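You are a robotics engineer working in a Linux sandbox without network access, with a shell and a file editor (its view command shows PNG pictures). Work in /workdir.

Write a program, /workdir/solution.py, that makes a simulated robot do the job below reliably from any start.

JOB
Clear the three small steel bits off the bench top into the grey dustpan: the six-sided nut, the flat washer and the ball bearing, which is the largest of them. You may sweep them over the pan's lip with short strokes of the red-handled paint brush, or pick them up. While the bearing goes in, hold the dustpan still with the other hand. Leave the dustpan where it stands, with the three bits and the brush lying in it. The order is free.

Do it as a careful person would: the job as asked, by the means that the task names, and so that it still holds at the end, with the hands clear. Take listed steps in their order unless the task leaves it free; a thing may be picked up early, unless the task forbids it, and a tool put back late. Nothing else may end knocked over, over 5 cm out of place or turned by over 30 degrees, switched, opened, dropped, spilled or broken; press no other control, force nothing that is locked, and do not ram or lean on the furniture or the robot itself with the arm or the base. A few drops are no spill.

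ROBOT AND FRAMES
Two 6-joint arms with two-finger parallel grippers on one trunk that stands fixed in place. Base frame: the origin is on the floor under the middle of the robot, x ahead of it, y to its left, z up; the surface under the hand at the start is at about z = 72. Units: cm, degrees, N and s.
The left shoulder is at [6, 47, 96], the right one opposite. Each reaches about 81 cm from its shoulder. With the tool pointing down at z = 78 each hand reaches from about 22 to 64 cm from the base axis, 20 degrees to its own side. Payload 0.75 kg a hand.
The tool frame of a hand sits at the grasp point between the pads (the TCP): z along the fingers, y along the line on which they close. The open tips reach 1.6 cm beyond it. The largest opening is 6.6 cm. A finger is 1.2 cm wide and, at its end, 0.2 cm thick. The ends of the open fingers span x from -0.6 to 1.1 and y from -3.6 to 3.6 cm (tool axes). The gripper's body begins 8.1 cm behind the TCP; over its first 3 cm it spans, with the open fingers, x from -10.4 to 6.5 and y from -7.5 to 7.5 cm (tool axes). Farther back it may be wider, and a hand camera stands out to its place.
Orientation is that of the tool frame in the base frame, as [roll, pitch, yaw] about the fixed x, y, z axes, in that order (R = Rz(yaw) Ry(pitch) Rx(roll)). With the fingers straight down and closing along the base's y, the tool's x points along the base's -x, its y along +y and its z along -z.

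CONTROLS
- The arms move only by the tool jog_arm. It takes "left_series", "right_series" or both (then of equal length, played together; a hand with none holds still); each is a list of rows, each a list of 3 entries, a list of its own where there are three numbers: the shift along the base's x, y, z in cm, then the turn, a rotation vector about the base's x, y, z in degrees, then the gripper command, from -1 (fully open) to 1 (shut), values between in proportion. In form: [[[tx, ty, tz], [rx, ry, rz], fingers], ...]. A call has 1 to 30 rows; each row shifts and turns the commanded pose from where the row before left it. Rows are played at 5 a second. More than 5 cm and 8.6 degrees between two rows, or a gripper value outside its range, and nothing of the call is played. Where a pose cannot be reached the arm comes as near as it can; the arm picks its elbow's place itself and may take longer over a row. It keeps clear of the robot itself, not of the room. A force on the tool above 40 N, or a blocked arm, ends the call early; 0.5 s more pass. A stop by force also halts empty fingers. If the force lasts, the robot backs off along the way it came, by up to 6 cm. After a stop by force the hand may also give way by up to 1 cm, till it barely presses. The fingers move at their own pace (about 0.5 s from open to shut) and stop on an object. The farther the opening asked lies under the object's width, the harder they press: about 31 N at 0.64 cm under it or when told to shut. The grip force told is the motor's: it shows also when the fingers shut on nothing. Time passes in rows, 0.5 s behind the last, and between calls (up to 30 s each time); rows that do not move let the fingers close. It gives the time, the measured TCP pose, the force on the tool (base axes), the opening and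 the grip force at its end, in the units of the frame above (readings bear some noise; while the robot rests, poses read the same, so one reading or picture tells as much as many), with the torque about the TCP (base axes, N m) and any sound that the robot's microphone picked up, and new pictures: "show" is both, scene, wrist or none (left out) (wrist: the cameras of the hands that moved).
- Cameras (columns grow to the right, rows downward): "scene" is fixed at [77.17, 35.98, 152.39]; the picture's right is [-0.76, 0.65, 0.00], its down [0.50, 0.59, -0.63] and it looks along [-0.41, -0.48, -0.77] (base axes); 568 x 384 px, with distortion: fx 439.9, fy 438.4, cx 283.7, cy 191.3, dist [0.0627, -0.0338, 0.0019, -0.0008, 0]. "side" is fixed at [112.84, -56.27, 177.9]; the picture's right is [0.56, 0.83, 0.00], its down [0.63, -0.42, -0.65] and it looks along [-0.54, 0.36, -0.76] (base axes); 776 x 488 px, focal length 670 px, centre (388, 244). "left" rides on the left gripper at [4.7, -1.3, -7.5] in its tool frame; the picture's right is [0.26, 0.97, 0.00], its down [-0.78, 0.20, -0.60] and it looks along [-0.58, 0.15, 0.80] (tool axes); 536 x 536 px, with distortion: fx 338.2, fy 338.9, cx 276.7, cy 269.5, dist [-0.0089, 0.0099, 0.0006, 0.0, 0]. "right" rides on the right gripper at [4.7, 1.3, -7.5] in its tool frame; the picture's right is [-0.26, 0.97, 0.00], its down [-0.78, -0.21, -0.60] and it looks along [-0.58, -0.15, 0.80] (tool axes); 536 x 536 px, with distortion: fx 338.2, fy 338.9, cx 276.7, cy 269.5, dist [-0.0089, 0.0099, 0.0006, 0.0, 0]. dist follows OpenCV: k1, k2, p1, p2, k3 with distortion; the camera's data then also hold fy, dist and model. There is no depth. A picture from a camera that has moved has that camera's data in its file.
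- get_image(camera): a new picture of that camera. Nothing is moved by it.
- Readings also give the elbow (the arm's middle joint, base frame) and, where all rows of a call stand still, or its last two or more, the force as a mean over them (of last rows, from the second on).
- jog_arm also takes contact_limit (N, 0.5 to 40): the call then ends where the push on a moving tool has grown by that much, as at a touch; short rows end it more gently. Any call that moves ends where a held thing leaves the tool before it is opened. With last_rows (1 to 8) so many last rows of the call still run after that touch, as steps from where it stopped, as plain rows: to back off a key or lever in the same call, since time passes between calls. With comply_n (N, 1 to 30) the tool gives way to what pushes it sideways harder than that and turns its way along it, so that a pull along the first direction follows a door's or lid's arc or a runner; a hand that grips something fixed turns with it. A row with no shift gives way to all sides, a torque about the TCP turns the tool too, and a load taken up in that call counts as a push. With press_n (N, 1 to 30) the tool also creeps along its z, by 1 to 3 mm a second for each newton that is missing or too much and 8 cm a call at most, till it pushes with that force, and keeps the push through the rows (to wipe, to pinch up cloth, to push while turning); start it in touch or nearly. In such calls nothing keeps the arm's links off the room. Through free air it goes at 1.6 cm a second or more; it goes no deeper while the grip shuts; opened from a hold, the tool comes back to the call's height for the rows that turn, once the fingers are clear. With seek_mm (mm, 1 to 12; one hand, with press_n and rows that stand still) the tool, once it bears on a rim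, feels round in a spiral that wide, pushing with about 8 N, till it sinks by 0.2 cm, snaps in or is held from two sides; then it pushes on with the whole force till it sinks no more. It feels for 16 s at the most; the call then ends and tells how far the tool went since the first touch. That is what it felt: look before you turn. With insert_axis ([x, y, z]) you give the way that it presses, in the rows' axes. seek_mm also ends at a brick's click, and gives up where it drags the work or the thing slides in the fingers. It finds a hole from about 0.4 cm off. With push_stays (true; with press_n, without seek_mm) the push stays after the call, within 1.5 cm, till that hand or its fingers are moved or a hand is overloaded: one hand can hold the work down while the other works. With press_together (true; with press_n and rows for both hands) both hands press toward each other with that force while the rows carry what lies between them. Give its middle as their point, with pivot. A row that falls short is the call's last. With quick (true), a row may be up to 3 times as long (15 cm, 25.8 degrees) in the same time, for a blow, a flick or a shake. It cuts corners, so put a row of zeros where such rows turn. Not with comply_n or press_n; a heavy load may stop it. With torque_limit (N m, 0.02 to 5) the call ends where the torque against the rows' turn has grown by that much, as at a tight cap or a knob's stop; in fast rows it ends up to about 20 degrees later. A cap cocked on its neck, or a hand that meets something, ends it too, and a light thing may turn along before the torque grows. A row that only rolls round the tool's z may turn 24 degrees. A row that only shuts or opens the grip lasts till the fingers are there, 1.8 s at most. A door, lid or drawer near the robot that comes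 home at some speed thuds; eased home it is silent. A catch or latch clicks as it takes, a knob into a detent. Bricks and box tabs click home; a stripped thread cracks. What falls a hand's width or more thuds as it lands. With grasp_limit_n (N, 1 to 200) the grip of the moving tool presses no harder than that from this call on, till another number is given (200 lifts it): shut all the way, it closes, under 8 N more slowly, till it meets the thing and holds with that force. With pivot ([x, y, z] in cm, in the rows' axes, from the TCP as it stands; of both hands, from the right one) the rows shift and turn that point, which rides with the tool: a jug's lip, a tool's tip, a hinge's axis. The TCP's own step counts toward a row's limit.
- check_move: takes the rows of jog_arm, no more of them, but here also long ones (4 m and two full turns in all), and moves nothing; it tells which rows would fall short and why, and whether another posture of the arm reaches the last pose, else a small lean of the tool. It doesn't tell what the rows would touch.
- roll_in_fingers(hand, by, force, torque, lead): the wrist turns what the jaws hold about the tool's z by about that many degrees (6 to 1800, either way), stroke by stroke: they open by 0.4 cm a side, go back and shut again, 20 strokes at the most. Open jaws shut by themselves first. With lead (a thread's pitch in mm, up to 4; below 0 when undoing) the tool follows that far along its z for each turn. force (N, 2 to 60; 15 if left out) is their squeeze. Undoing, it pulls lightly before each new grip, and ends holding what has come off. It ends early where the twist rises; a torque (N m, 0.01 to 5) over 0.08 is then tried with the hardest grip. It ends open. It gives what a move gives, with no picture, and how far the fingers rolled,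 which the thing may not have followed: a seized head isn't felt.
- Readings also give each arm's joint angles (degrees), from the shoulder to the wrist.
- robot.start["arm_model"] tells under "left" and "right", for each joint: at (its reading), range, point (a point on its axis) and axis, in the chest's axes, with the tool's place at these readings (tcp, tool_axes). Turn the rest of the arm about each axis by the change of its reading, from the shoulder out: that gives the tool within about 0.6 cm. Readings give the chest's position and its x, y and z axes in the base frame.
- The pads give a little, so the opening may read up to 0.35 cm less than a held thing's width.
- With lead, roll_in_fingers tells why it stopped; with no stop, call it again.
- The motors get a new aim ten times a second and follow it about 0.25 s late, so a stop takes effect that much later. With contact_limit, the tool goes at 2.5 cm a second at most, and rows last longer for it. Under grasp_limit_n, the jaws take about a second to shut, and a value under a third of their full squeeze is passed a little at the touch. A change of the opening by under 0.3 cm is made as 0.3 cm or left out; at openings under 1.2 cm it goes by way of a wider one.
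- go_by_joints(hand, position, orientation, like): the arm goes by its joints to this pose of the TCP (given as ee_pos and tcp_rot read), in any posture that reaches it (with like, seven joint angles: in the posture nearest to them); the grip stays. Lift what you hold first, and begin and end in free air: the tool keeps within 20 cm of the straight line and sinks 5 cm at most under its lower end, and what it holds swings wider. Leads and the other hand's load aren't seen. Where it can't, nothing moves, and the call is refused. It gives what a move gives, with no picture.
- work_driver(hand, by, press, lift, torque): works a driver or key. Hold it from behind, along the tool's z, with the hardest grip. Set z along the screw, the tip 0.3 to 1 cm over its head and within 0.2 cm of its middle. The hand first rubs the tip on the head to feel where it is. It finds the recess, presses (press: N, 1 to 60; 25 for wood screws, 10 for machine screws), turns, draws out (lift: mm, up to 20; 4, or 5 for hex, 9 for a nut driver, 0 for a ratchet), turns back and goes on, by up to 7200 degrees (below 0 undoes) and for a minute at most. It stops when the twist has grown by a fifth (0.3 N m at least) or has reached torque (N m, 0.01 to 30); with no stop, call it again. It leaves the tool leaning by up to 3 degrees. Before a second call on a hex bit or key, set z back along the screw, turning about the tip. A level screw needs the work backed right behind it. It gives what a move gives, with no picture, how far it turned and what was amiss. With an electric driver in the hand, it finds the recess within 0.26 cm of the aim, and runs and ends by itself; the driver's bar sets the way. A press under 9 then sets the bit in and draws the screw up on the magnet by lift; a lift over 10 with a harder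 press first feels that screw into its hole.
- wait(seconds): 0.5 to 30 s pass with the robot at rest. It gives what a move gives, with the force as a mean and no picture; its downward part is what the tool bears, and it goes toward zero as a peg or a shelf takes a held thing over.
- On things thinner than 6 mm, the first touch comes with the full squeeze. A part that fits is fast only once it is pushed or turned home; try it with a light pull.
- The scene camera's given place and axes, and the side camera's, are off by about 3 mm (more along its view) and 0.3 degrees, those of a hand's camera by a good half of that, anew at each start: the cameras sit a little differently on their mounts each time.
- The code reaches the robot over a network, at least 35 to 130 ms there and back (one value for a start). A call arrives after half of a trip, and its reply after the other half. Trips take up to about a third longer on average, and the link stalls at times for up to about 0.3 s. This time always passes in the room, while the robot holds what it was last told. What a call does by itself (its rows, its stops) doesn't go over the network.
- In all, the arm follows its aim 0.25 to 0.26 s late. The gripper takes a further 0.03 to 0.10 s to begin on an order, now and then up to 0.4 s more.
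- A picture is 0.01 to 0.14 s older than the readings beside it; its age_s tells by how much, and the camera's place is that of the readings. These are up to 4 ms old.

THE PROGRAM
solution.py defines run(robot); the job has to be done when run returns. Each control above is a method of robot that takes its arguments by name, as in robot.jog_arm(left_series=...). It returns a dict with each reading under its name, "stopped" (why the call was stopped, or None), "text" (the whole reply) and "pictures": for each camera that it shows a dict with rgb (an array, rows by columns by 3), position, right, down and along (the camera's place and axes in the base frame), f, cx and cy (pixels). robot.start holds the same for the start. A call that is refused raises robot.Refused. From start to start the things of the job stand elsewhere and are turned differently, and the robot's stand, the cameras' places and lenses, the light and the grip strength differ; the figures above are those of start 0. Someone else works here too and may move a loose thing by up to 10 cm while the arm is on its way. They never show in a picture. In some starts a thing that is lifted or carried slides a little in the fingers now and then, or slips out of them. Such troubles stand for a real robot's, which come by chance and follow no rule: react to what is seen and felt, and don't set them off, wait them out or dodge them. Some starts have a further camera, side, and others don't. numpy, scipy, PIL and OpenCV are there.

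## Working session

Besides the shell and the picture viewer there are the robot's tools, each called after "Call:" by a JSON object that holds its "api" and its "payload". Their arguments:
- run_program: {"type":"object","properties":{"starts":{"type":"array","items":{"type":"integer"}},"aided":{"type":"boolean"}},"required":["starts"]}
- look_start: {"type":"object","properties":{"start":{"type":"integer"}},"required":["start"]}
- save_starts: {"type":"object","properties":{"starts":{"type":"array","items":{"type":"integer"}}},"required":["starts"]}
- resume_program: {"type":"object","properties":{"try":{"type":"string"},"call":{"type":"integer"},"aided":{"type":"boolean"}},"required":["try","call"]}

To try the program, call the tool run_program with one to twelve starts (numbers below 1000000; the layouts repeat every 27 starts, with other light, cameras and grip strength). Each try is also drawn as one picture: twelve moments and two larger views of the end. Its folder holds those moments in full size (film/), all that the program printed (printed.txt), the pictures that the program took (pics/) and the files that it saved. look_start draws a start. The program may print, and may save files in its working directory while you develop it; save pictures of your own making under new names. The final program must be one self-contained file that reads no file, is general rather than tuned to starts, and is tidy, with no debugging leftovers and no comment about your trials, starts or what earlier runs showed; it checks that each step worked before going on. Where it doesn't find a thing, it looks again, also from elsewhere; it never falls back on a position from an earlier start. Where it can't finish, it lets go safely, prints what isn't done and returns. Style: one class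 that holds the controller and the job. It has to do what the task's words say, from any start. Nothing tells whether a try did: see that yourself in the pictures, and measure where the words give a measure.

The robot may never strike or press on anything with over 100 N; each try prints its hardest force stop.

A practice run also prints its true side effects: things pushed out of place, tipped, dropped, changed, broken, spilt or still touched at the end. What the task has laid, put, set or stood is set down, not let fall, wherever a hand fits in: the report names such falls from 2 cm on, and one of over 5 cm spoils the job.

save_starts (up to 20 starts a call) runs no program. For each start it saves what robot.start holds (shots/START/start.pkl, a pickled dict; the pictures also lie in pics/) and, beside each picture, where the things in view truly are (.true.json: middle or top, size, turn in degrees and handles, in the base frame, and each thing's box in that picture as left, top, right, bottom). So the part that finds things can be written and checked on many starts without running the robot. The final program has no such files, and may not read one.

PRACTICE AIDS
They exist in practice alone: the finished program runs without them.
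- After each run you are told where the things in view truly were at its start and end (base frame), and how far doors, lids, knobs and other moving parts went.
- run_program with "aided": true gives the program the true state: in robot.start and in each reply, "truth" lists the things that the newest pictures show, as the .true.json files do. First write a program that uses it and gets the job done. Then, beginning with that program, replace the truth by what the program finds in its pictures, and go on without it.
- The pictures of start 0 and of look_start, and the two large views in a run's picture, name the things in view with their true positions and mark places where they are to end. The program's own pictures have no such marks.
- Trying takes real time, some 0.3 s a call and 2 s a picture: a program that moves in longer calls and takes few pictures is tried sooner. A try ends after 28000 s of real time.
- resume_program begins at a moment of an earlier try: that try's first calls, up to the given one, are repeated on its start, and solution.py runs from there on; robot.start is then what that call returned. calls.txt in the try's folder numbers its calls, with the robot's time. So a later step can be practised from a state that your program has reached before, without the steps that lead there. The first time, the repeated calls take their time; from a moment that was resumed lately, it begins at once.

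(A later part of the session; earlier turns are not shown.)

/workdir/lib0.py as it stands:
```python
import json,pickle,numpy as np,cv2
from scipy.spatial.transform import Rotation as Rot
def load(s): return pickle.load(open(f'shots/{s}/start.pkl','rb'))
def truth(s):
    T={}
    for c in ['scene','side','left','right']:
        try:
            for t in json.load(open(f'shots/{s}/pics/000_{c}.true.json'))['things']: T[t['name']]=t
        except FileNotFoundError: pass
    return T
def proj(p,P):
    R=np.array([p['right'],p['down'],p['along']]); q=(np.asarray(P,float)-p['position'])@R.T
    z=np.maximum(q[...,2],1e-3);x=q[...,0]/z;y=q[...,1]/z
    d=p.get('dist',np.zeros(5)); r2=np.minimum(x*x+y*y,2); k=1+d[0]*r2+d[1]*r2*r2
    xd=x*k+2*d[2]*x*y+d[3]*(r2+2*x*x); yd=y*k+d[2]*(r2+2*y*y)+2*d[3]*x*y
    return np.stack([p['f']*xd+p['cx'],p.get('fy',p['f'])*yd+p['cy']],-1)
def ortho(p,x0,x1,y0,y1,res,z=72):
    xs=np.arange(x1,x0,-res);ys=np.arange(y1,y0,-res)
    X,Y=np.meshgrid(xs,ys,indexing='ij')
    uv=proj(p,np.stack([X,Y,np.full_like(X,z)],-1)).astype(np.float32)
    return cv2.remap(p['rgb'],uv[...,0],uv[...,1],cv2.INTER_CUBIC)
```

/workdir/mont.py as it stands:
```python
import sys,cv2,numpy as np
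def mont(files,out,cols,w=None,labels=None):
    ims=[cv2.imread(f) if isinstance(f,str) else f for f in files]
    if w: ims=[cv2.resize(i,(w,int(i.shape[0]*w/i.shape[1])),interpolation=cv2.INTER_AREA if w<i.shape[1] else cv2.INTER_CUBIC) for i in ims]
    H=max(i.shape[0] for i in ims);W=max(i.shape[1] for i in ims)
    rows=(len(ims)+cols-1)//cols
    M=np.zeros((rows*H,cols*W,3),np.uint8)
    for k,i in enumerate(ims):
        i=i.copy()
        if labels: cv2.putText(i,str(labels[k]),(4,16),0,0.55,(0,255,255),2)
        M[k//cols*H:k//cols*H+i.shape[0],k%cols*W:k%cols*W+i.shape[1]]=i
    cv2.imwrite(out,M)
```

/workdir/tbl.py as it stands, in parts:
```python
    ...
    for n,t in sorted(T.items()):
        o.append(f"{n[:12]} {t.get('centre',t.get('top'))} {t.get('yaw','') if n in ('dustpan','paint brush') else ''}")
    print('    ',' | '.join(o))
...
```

View /workdir/runs/003_start4/film.png

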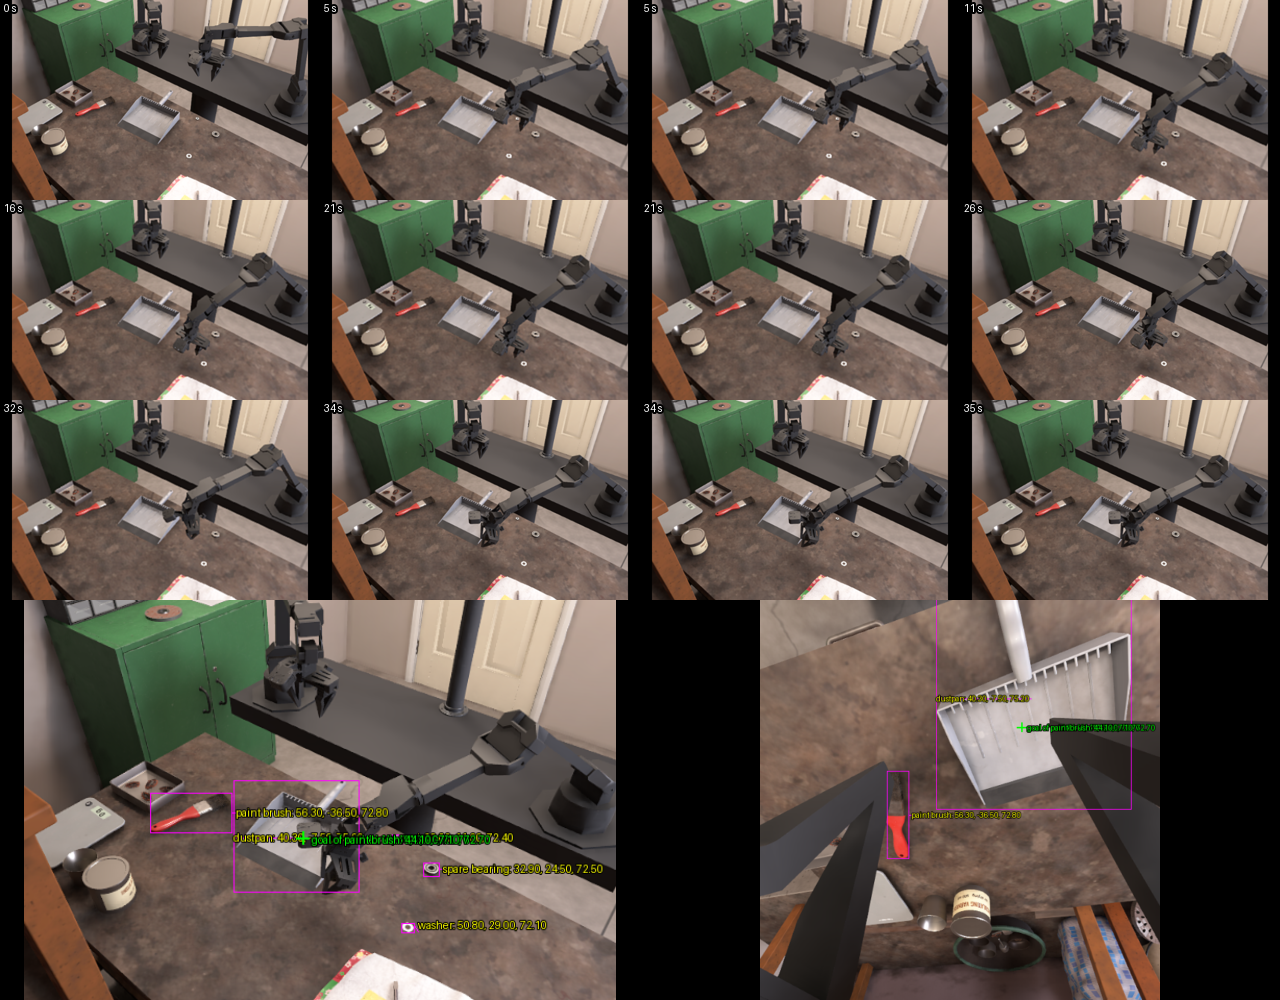

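```bash
cd /workdir; cat > kin0.py <<'E'
import numpy as np
from scipy.spatial.transform import Rotation as Rot
from scipy.optimize import least_squares
def fk(m,q,chest):
    R=np.eye(3);t=np.zeros(3)
    for i in range(7):
        if i==2: continue
        Ri=Rot.from_rotvec(np.array(m['axis'][i])*np.radians(q[i]-m['at'][i])).as_matrix()
        p=np.array(m['point'][i]); t=t+R@(p-Ri@p); R=R@Ri
    return R@m['tcp']+t+chest, R@np.array(m['tool_axes']).T
def ik(m,p,R,q0,chest):
    def f(q):
        a,b=fk(m,q,chest); return np.r_[a-p,20*Rot.from_matrix(b@R.T).as_rotvec()]
    return least_squares(f,q0).x
E
python3 -c "
import pickle,re
from kin0 import *
np.set_printoptions(precision=2,suppress=True,linewidth=200)
L=pickle.load(open('runs/003_start4/log.pkl','rb'))
st=L[0][1];m=st['arm_model']['left'];ch=np.array(st['chest position'])
cm=[np.array(re.search(r'cmd \[(.*?)\]',l).group(1).split(),float) for l in open('runs/003_start4/printed.txt') if ' read-cmd' in l]
D=Rot.from_euler('xyz',[180,0,180],degrees=True).as_matrix()
for (tag,r),c in list(zip(L[1:],cm))[:28]:
    q=np.array(r['left_joint angles']); p,R=fk(m,q,ch)
    qc=ik(m,c,D,q,ch)
    print(tag,'fk-read',p-r['left_ee_pos'],'q-qc',(q-qc)[[0,1,3,4,5,6]], 'qc',qc[[0,1,3,5]])
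from mont import *
ims=[r['pictures']['left']['rgb'][...,::-1] for t,r in L[1:] if 'left' in r.get('pictures',{})]
mont(ims[:12],'v/a.png',4,w=450)
"
```

```text
a fk-read [-0.03  0.01 -0.07] q-qc [ 0.14 -0.93  1.64  0.18 -0.46  0.29] qc [29.16 36.13 62.96 80.96]
wait fk-read [-0.02 -0.05  0.02] q-qc [ 0.14 -0.83  1.34  0.18 -0.46  0.29] qc [29.16 36.13 62.96 80.96]
zero fk-read [-0.04 -0.04  0.01] q-qc [ 0.14 -0.83  1.34  0.18 -0.46  0.29] qc [29.16 36.13 62.96 80.96]
zero fk-read [-0.02 -0.05 -0.03] q-qc [ 0.14 -0.73  1.24  0.18 -0.46  0.29] qc [29.16 36.13 62.96 80.96]
b fk-read [-0.01 -0.02 -0.01] q-qc [ 0.14 -1.11  0.88  0.17 -0.31  0.19] qc [29.16 40.11 69.62 70.31]
c fk-read [0.01 0.   0.  ] q-qc [-0.06 -1.16  1.23  0.27 -0.62 -0.01] qc [29.16 44.36 71.97 63.72]
d fk-read [-0.01  0.01 -0.04] q-qc [-0.06 -1.19  1.4   0.27 -0.66 -0.  ] qc [29.16 47.39 72.5  60.16]
x fk-read [ 0.03 -0.01 -0.01] q-qc [ 0.05 -1.11  2.05  0.27 -1.18  0.1 ] qc [29.05 47.71 71.85 60.48]
x fk-read [-0.01  0.01 -0.05] q-qc [ 0.05 -1.24  2.41  0.27 -1.21  0.01] qc [28.95 48.04 71.19 60.81]
x fk-read [-0.01  0.07 -0.05] q-qc [ 0.06 -1.17  2.28  0.27 -1.05  0.11] qc [28.84 48.37 70.52 61.15]
x fk-read [0.07 0.03 0.04] q-qc [-0.05 -0.84  1.41  0.27 -0.71  0.01] qc [28.95 48.04 71.19 60.81]
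x fk-read [-0.02  0.02  0.01] q-qc [-0.15 -0.51  1.35  0.27 -0.68 -0.1 ] qc [29.05 47.71 71.85 60.48]
x fk-read [ 0.01 -0.02  0.03] q-qc [-0.16 -0.19  1.3   0.27 -0.76 -0.2 ] qc [29.16 47.39 72.5  60.16]
y fk-read [-0.01 -0.    0.02] q-qc [ 0.03 -0.01  1.54  0.27 -0.98 -0.01] qc [28.97 47.21 72.86 59.98]
y fk-read [-0.   -0.03  0.02] q-qc [ 0.13  0.17  1.39  0.27 -0.9   0.08] qc [28.77 47.03 73.21 59.8 ]
y fk-read [ 0.    0.06 -0.03] q-qc [ 0.12  0.35  1.54  0.27 -0.82  0.18] qc [28.58 46.85 73.56 59.62]
y fk-read [ 0.    0.05 -0.03] q-qc [-0.07  0.17  1.89  0.27 -1.   -0.02] qc [28.77 47.03 73.21 59.8 ]
y fk-read [ 0.    0.06 -0.05] q-qc [-0.27 -0.01  2.24  0.27 -1.18 -0.21] qc [28.97 47.21 72.86 59.98]
y fk-read [ 0.    0.05 -0.02] q-qc [-0.26 -0.19  2.2   0.27 -1.16 -0.3 ] qc [29.16 47.39 72.5  60.16]
e fk-read [-0.01 -0.05  0.01] q-qc [-0.16 -1.12  1.98  0.37 -0.6  -0.3 ] qc [29.16 49.02 72.52 58.5 ]
z fk-read [-0.07 -0.04 -0.06] q-qc [-0.16 -1.17  2.    0.37 -0.77 -0.3 ] qc [29.16 49.47 72.5  58.07]
z fk-read [-0.07 -0.02 -0.04] q-qc [-0.16 -1.23  2.03  0.37 -0.74 -0.3 ] qc [29.16 49.93 72.47 57.64]
z fk-read [-0.06 -0.02 -0.03] q-qc [-0.16 -1.19  2.07  0.37 -0.83 -0.3 ] qc [29.16 50.39 72.43 57.23]
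z fk-read [-0.01 -0.02 -0.03] q-qc [-0.16 -1.15  2.03  0.37 -0.81 -0.3 ] qc [29.16 50.85 72.37 56.81]
z fk-read [-0.01 -0.03  0.  ] q-qc [-0.16 -1.33  2.09  0.37 -0.91 -0.3 ] qc [29.16 51.33 72.31 56.41]
z fk-read [-0.02 -0.01  0.01] q-qc [-0.16 -1.8   2.17  0.37 -0.51 -0.3 ] qc [29.16 51.8  72.23 56.01]
z fk-read [-0.03  0.01 -0.06] q-qc [-0.16 -2.18  2.26  0.37 -0.22 -0.4 ] qc [29.16 52.28 72.14 55.62]
z fk-read [-0.01 -0.03 -0.01] q-qc [-0.16 -2.67  2.26  0.37  0.17 -0.7 ] qc [29.16 52.77 72.04 55.23]
```

View /workdir/v/a.png

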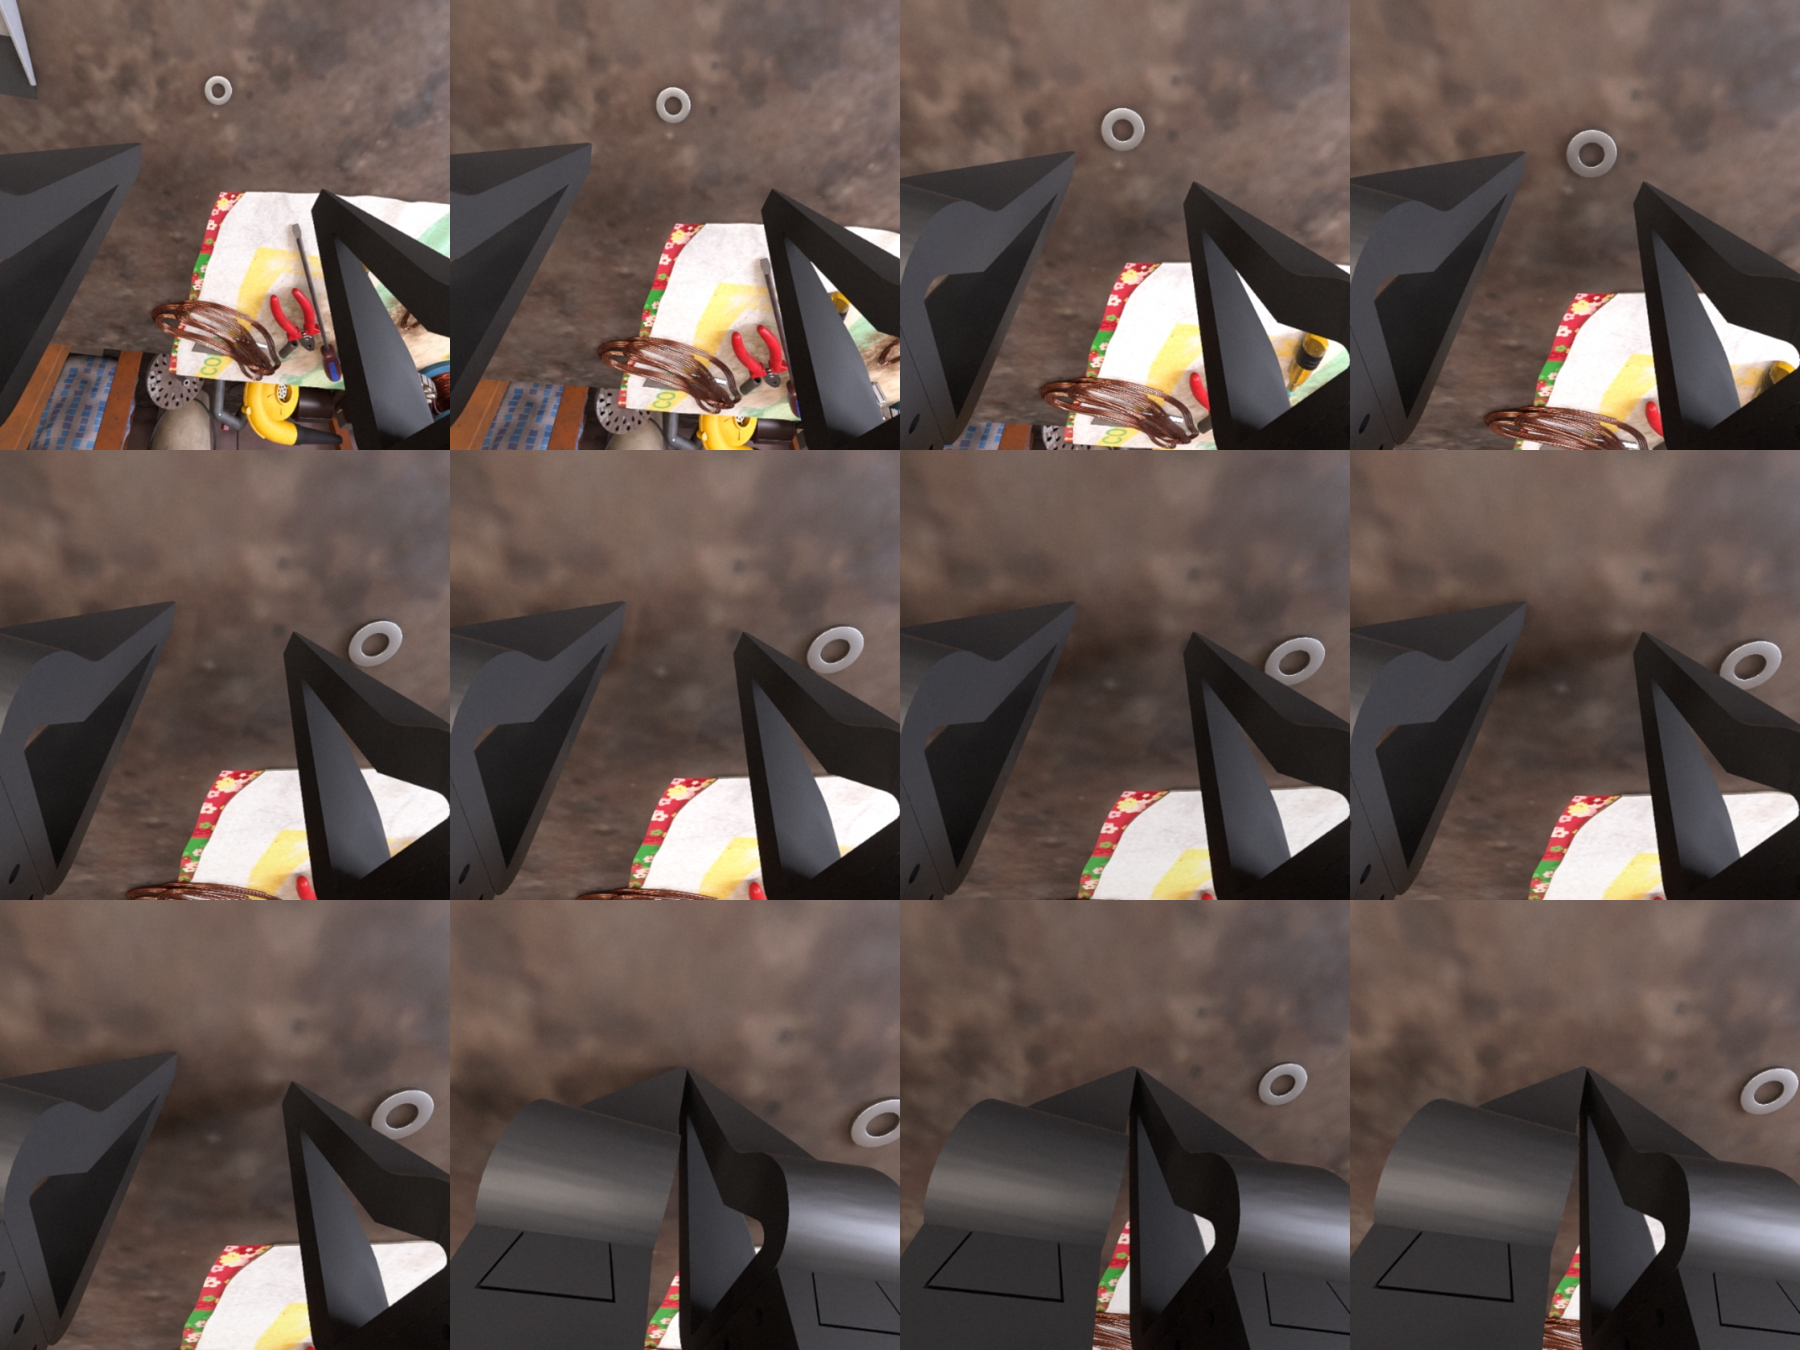

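```bash
cd /workdir; cat > avg.py <<'E'
from lib0 import *
from mont import *
def avg(name,z,x0,x1,y0,y1,res):
    xs=np.arange(x0,x1,res);ys=np.arange(y1,y0,-res)
    X,Y=np.meshgrid(xs,ys); S=[]
    for s in range(40):
        st=load(s);t=truth(s)[name];a=np.radians(t['yaw'])
        P=np.stack([t['centre'][0]+X*np.cos(a)-Y*np.sin(a),t['centre'][1]+X*np.sin(a)+Y*np.cos(a),np.full_like(X,z)],-1)
        for c in ('scene','side'):
            p=st['pictures'][c];uv=proj(p,P).astype(np.float32)
            S.append(cv2.remap(p['rgb'],uv[...,0],uv[...,1],cv2.INTER_CUBIC))
    o=np.median(S,0).astype(np.uint8)[...,::-1].copy()
    for x in range(int(np.ceil(x0)),int(x1)+1):
        u=int(round((x-x0)/res)); cv2.line(o,(u,0),(u,12 if x%5==0 else 5),(0,255,0))
        if x%5==0: cv2.putText(o,str(x),(u-8,26),0,0.4,(0,255,0))
    for y in range(int(np.ceil(y0)),int(y1)+1):
        v=int(round((y1-y)/res)); cv2.line(o,(0,v),(12 if y%5==0 else 5,v),(0,255,0))
        if y%5==0: cv2.putText(o,str(y),(14,v+4),0,0.4,(0,255,0))
    return o
zs=[72.2,75,77.2,78.2]
ims=[avg('dustpan',z,-20,20,-15,15,0.05) for z in zs]+[avg('paint brush',z,-20,20,-5,5,0.05) for z in (72.8,73.6)]
mont(ims[:4],'v/a.png',2,labels=zs)
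a=cv2.imread('v/a.png'); cv2.imwrite('v/a.png',np.vstack([a,np.hstack(ims[4:])]))
E
python3 avg.py
```

```text
(no output)
```

View /workdir/v/a.png

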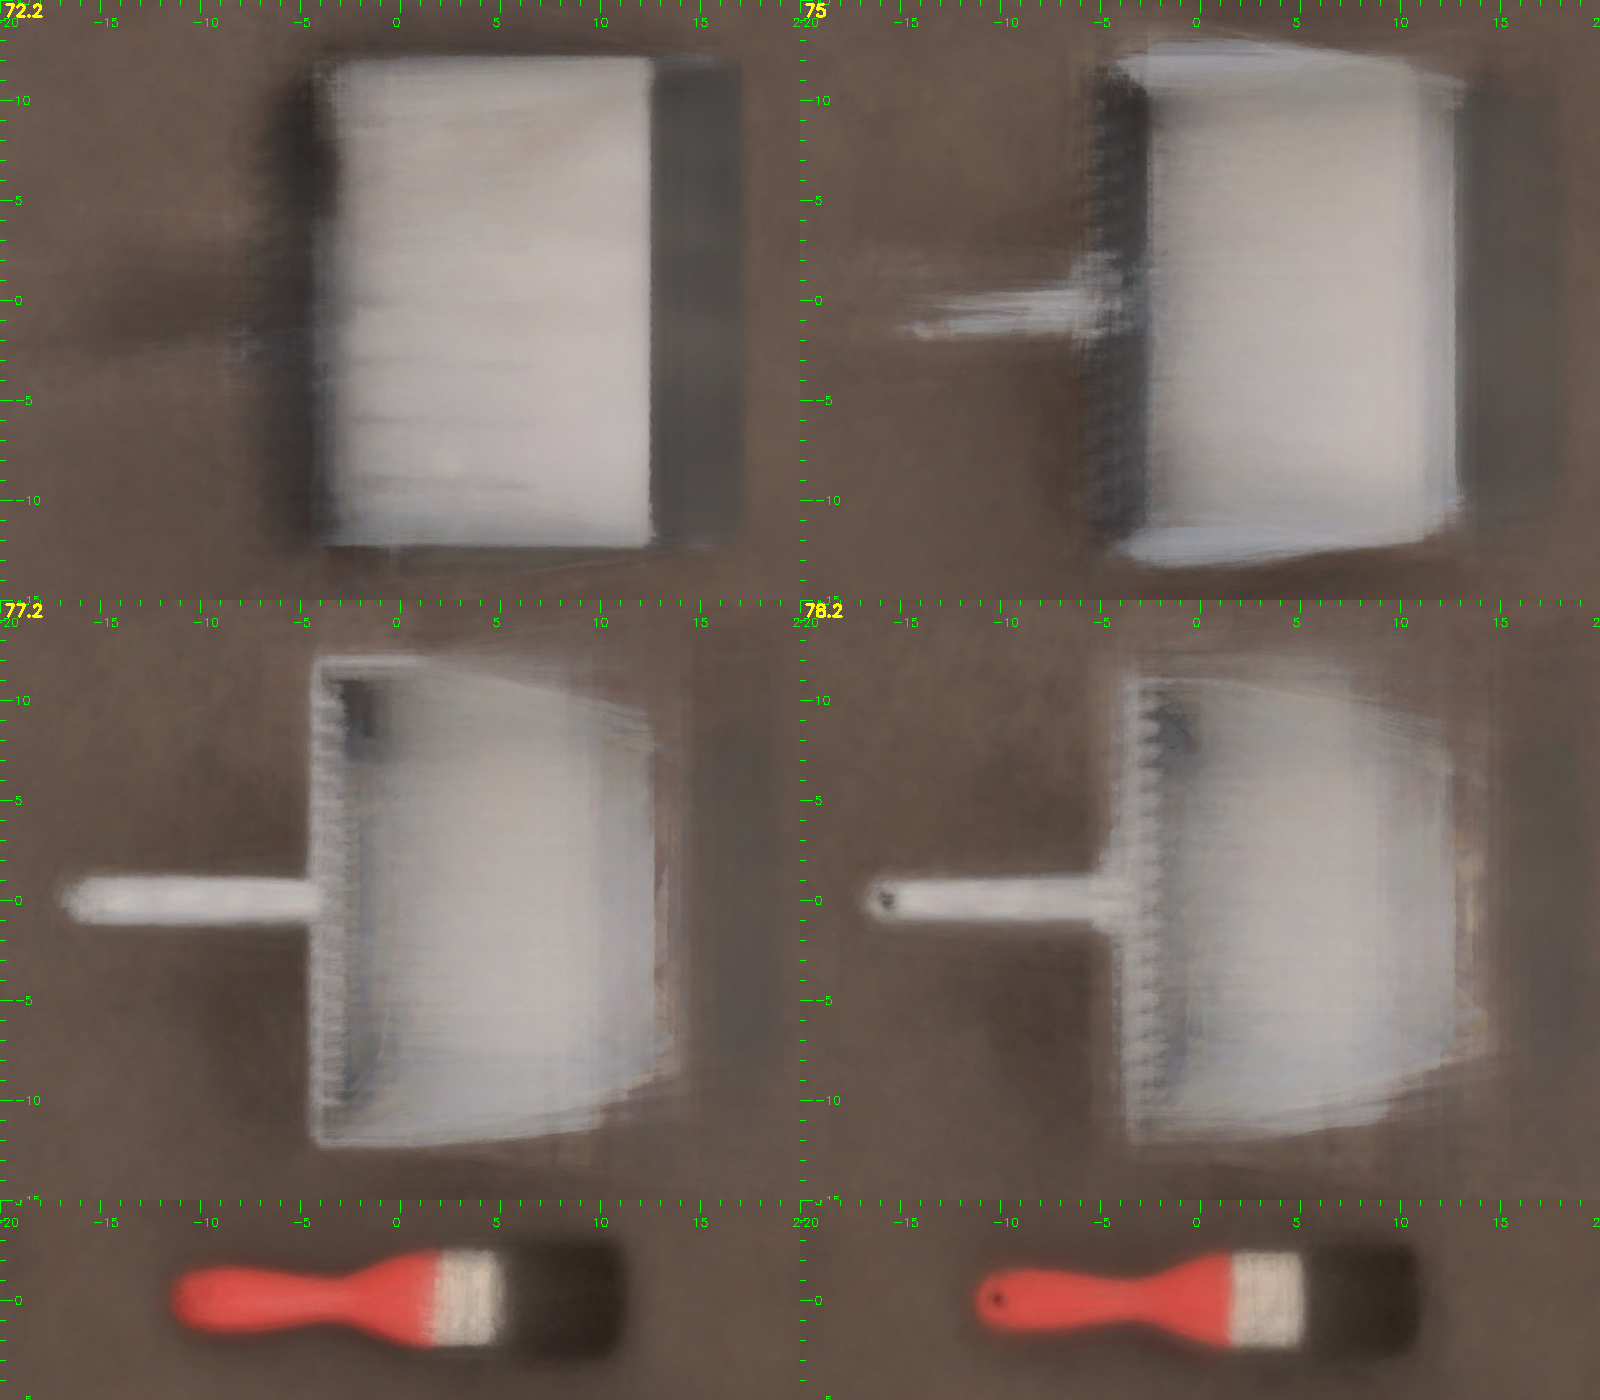

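```bash
cd /workdir; cat > solution.py <<'E'
import numpy as np, pickle, time
from scipy.spatial.transform import Rotation as Rot
np.set_printoptions(precision=2,suppress=True,linewidth=200)
LOG=[]
def run(robot):
    st=robot.start
    S={h:{'p':np.array(st[h+'_ee_pos']),'R':Rot.from_euler('xyz',st[h+'_tcp_rot'],degrees=True),'g':-1} for h in ('left','right')}
    def go(tag,h,p,R,g=None,step=3,show='none',**k):
        s=S[h]
        if g is not None: s['g']=g
        d=np.array(p)-s['p']; w=(R*s['R'].inv()).as_rotvec(degrees=True)
        n=int(max(1,np.ceil(np.linalg.norm(d)/step),np.ceil(np.linalg.norm(w)/7)))
        r=robot.jog_arm(**{h+'_series':[[list(d/n),list(w/n),s['g']]]*n},show=show,**k)
        s['p']=np.array(p,float);s['R']=R
        print(tag,h,np.array(r[h+'_ee_pos'])-s['p'],r['stopped'],[l for l in r['text'].split('\n') if 'short' in l])
        LOG.append((tag,r,h,s['p'],R)); return r
    def pic(tag,c):
        LOG.append((tag,robot.get_image(camera=c),c,None,None))
    D=Rot.from_euler('xyz',[180,0,180],degrees=True)
    Z=lambda a:Rot.from_euler('z',a,degrees=True)
    Y=lambda a:Rot.from_euler('y',a,degrees=True)
    go('l','left',[42,14,96],D)
    go('r','right',[42,-14,100],Z(80)*Y(-50)*D)
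    for a in (0,-45,-90,-135,45,90):
        go('l%d'%a,'left',[42,14,96],Z(a)*D); pic('v%d'%a,'right')
    go('l','left',[42,14,96],Z(90)*D,g=1); pic('closed90','right')
    go('l','left',[42,14,96],Z(0)*D,g=1); pic('closed0','right')
    go('r','right',[35,-30,100],D)
    for g in (1,0.6,0.3,0,-0.3,-0.6,-1):
        go('g%s'%g,'left',[48,0,85],D,g=g,show='wrist')
    go('l','left',[35,24,90],D)
    s=S['left']
    for yaw in (0,-45,-90,45,90,):
      for tilt in (0,15):
        out=[]
        for x in (28,26,24,22,20):
            R=Y(tilt)*Z(yaw)*D
            w=(R*s['R'].inv()).as_rotvec(degrees=True)
            r=robot.check_move(left_series=[[[0,0,-16.4],list(w),-1],[[x-35,0,0],[0,0,0],-1]])
            out.append(r['text'][:200])
        print(yaw,tilt,[o[:20] for o in out[:-1]],out[-1])
    pickle.dump([('start',st)]+LOG,open('log.pkl','wb'))
E
```

```text
(no output)
```

Call:
{"api": "run_program", "payload": {"starts": [2]}}

```text
start 2: the program ran to its end; ended at 48 s after 77 calls; force stops 0; side effects: none; picture: runs/004_start2/film.png
truly, at the start (base frame, cm): nut middle [48.8, 27.3, 72.4], turned -100.0 degrees; dustpan middle [48.3, -7.6, 75.2], turned 24.0 degrees; washer middle [52.7, 24.5, 72.1], turned -77.0 degrees; spare bearing middle [47.4, 18.1, 72.5], turned -116.0 degrees; paint brush middle [50.3, -31.7, 72.8], turned -175.0 degrees
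truly, at the end (base frame, cm): nut middle [48.8, 27.3, 72.4], turned -100.0 degrees; dustpan middle [48.3, -7.6, 75.2], turned 24.0 degrees; washer middle [52.7, 24.5, 72.1], turned -77.0 degrees; spare bearing middle [47.4, 18.1, 72.5], turned -116.0 degrees; paint brush middle [50.3, -31.7, 72.8], turned -175.0 degrees; burnt copper hank middle [57.5, -44.0, 72.9], turned -55.0 degrees; burnt copper hank middle [58.6, -49.7, 72.9], turned -160.0 degrees; copper scrap tray middle [60.5, -48.3, 73.7], turned -88.0 degrees; burnt copper hank middle [62.9, -46.1, 72.9], turned -102.0 degrees; parts drawer middle [46.0, -33.7, 58.6], slid to 0.0 (shut 0.0, open 32.0)
truly, parts that move: tape drawer slides from 0 (shut) to 320 (open) mm: 0 at the start, 0 to 0 on the way, 0 at the end; parts drawer slides from 0 (shut) to 320 (open) mm: 0 at the start, 0 to 0 on the way, 0 at the end
arm would meet the robot's body; short by 4.6 cm and 0.0 degrees; no clear posture reaches the last pose from here)
0 15 ['every row is in reac', 'every row is in reac', 'every row is in reac', 'every row is in reac'] left hand would fall short: row 2 (row 2: the arm would meet the robot's body; short by 0.7 cm and 0.0 degrees; no clear posture reaches the last pose from here)
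-45 0 ['every row is in reac', 'every row is in reac', 'left hand would fall', 'left hand would fall'] left hand would fall short: row 2 (row 2: the arm would meet the robot's body; short by 5.4 cm and 0.0 degrees; no clear posture reaches the last pose from here)
-45 15 ['every row is in reac', 'every row is in reac', 'every row is in reac', 'left hand would fall'] left hand would fall short: row 2 (row 2: the arm would meet the robot's body; short by 3.9 cm and 0.0 degrees; no clear posture reaches the last pose from here)
-90 0 ['every row is in reac', 'every row is in reac', 'left hand would fall', 'left hand would fall'] left hand would fall short: row 2 (row 2: the arm would meet the robot's body; short by 5.3 cm and 0.0 degrees; no clear posture reaches the last pose from here)
-90 15 ['every row is in reac', 'every row is in reac', 'every row is in reac', 'left hand would fall'] left hand would fall short: row 2 (row 2: the arm would meet the robot's body; short by 3.9 cm and 0.0 degrees; no clear posture reaches the last pose from here)
45 0 ['every row is in reac', 'every row is in reac', 'left hand would fall', 'left hand would fall'] left hand would fall short: row 2 (row 2: the arm would meet the robot's body; short by 5.5 cm and 0.0 degrees; no clear posture reaches the last pose from here)
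45 15 ['every row is in reac', 'every row is in reac', 'every row is in reac', 'left hand would fall'] left hand would fall short: row 2 (row 2: the arm would meet the robot's body; short by 4.0 cm and 0.0 degrees; no clear posture reaches the last pose from here)
90 0 ['every row is in reac', 'every row is in reac', 'left hand would fall', 'left hand would fall'] left hand would fall short: row 2 (row 2: the arm would meet the robot's body; short by 5.4 cm and 0.0 degrees; no clear posture reaches the last pose from here)
90 15 ['every row is in reac', 'every row is in reac', 'every row is in reac', 'left hand would fall'] left hand would fall short: row 2 (row 2: the arm would meet the robot's body; short by 4.1 cm and 0.0 degrees; no clear posture reaches the last pose from here)
```

```bash
cd /workdir; head -22 runs/004_start2/printed.txt | cut -c1-150; python3 -c "
import pickle
from mont import *
from lib0 import *
L=pickle.load(open('runs/004_start2/log.pkl','rb'))
ims=[];lab=[]
last=None
for e in L[1:]:
    if e[3] is not None: last=e[1]
    if e[0] in('v0','v-90','v90','closed90','closed0','v-45'):
        p=e[1]['pictures']['right']; im=(255*(p['rgb'][...,::-1]/255.)**0.6).astype(np.uint8).copy()
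        R=Rot.from_euler('xyz',last['left_tcp_rot'],degrees=True).as_matrix();t=np.array(last['left_ee_pos'])
        for q in [(0,0,0),(0,0,1.6),(0,0,-8.1),(4.7,-1.3,-7.5)]:
            cv2.drawMarker(im,tuple(proj(p,t+R@q).astype(int)),(0,255,0),0,8)
        ims.append(im);lab.append(e[0])
mont(ims,'v/a.png',3,labels=lab)
"
```

```text
l left [-0.44  0.29  0.07] None []
r right [-0.3  -0.21  0.43] None []
l0 left [-0.3   0.19  0.08] None []
l-45 left [-0.27  0.11  0.04] None []
l-90 left [-0.25  0.15  0.07] None []
l-135 left [-0.18  0.24  0.07] None []
l45 left [-0.15  0.2  -0.75] None []
l90 left [-0.18  0.22 -0.48] None []
l left [-0.17  0.2  -0.45] None []
l left [-0.15  0.05 -0.71] None []
r right [-0.34  0.02  0.15] None []
g1 left [-1.44  3.43  2.48] None ['left hand out of reach, approached as far as the arm can: row 6 (row 6: the arm is stretched; short by 1.5 cm and 0
g0.6 left [-1.67  3.54  0.74] None []
g0.3 left [-1.5   3.4   2.34] None []
g0 left [-1.48  3.36  2.33] None []
g-0.3 left [-1.61  3.5   1.25] None []
g-0.6 left [-1.48  3.32  2.44] None []
g-1 left [-1.53  3.38  2.28] None []
l left [-1.42  3.12  2.16] None []
0 0 ['every row is in reac', 'every row is in reac', 'every row is in reac', 'every row is in reac'] left hand would fall short: row 2 (row 2: the arm
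0 15 ['every row is in reac', 'every row is in reac', 'every row is in reac', 'every row is in reac'] left hand would fall short: row 2 (row 2: the ar
-45 0 ['every row is in reac', 'every row is in reac', 'left hand would fall', 'left hand would fall'] left hand would fall short: row 2 (row 2: the a
```

View /workdir/v/a.png

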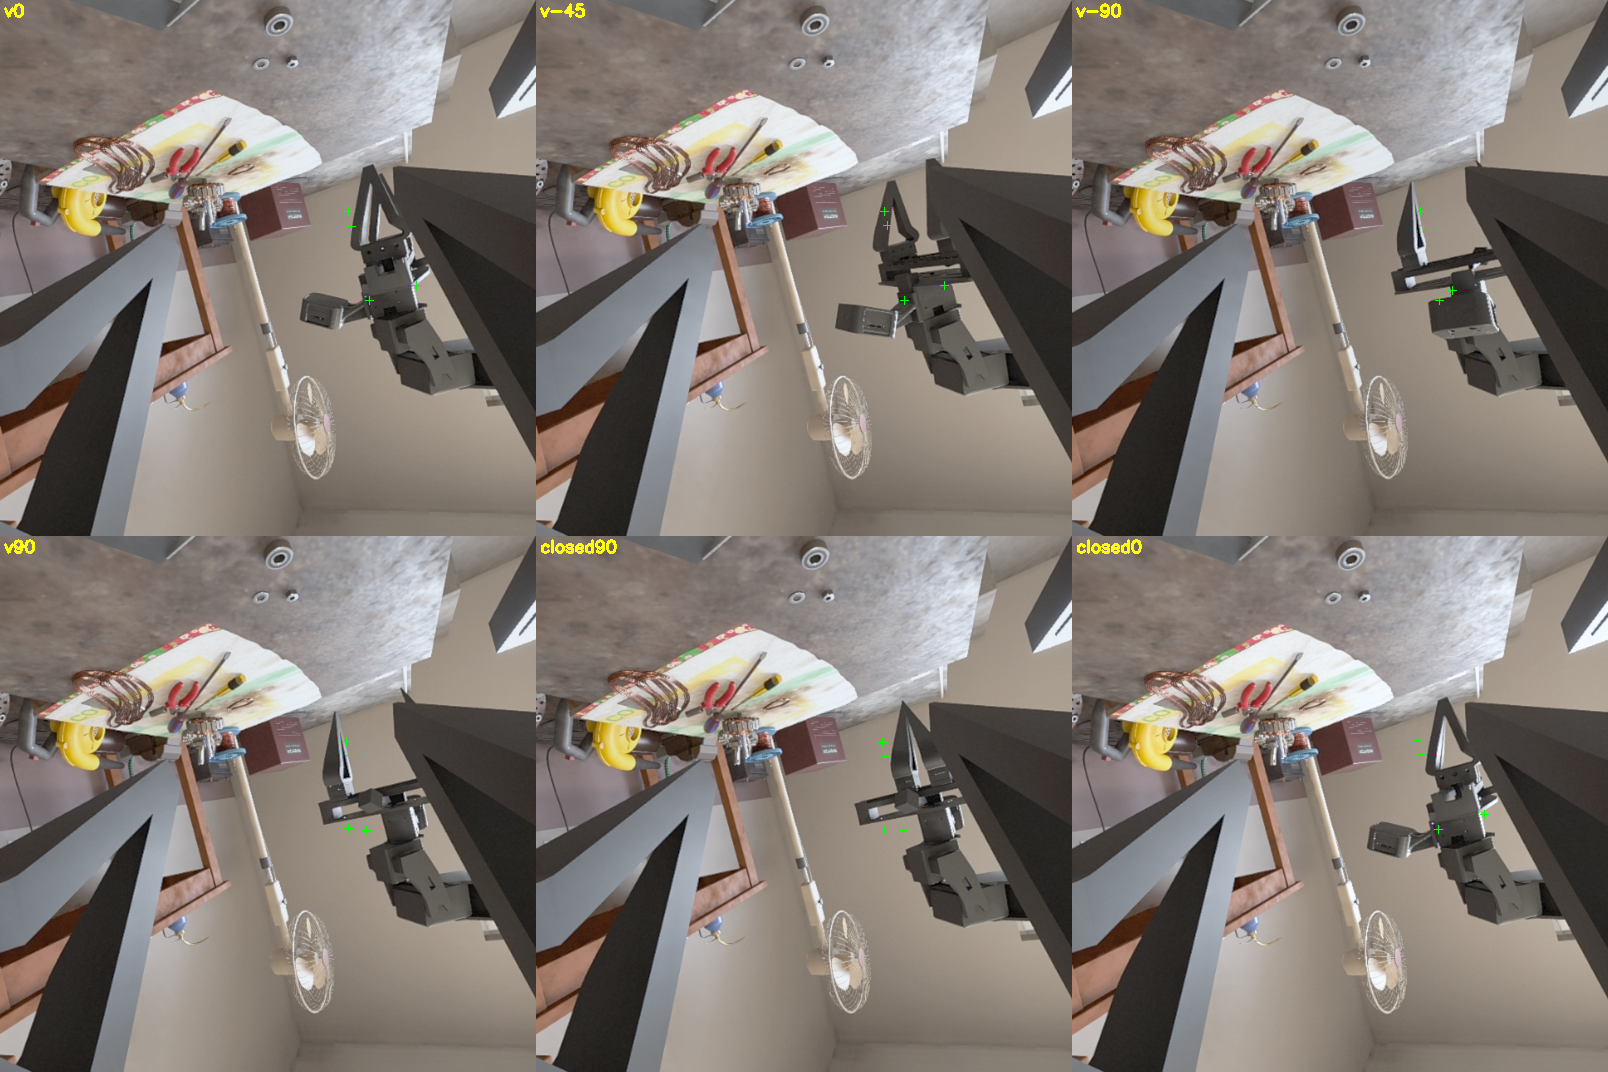

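```bash
cd /workdir; grep -m1 "^g1" runs/004_start2/printed.txt; python3 -c "
import pickle
from mont import *
from lib0 import *
L=pickle.load(open('runs/004_start2/log.pkl','rb'))
ims=[];lab=[]
for e in L[1:]:
    if e[0] in('g1','g0.3','g-0.3','g-1'):
        r=e[1];p=r['pictures']['left']; im=(255*(p['rgb'][...,::-1]/255.)**0.6).astype(np.uint8).copy()
        R=Rot.from_euler('xyz',r['left_tcp_rot'],degrees=True).as_matrix();t=np.array(r['left_ee_pos']);w=r['left_width']
        print(w,(p['position']-t)@R,np.array([p['right'],p['down'],p['along']])@R)
        x0,y0,k=130,150,3
        im=cv2.resize(im[y0:y0+150,x0:x0+290],None,fx=k,fy=k,interpolation=cv2.INTER_CUBIC)
        for s in (-1,1):
          for q in [(-0.6,s*w/2,1.6),(0.6,s*w/2,1.6),(0,s*w/2,1.6),(0,s*w/2,0)]:
            cv2.drawMarker(im,tuple(((proj(p,t+R@q)-[x0,y0]+0.5)*k).astype(int)),(0,255,0) if q[2] else (0,0,255),0,8)
        ims.append(im);lab.append(w)
mont(ims,'v/a.png',2,labels=lab)
"
```

```text
g1 left [-1.44  3.43  2.48] None ['left hand out of reach, approached as far as the arm can: row 6 (row 6: the arm is stretched; short by 1.5 cm and 0.0 degrees)']
0.0 [ 4.62946986 -1.26935776 -7.50400158] [[ 0.25338042  0.96742017 -0.00157293]
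 [-0.77638193  0.20236247 -0.59694765]
 [-0.57717821  0.15252584  0.80225463]]
2.3 [ 4.6467885  -1.23740475 -7.51975306] [[ 0.25466617  0.96697913 -0.00124322]
 [-0.7757983   0.20362811 -0.59731124]
 [-0.57731465  0.15311758  0.8020276 ]]
4.29 [ 4.61517157 -1.2649403  -7.52783617] [[ 2.54719825e-01  9.67042407e-01 -8.62295752e-04]
 [-7.76016934e-01  2.03864896e-01 -5.96823193e-01]
 [-5.77089743e-01  1.52678696e-01  8.02352263e-01]]
6.59 [ 4.61678896 -1.23412121 -7.55195369] [[ 2.53969501e-01  9.67283491e-01 -5.56740673e-04]
 [-7.76104755e-01  2.03471894e-01 -5.96855467e-01]
 [-5.77213781e-01  1.51917016e-01  8.02393795e-01]]
```

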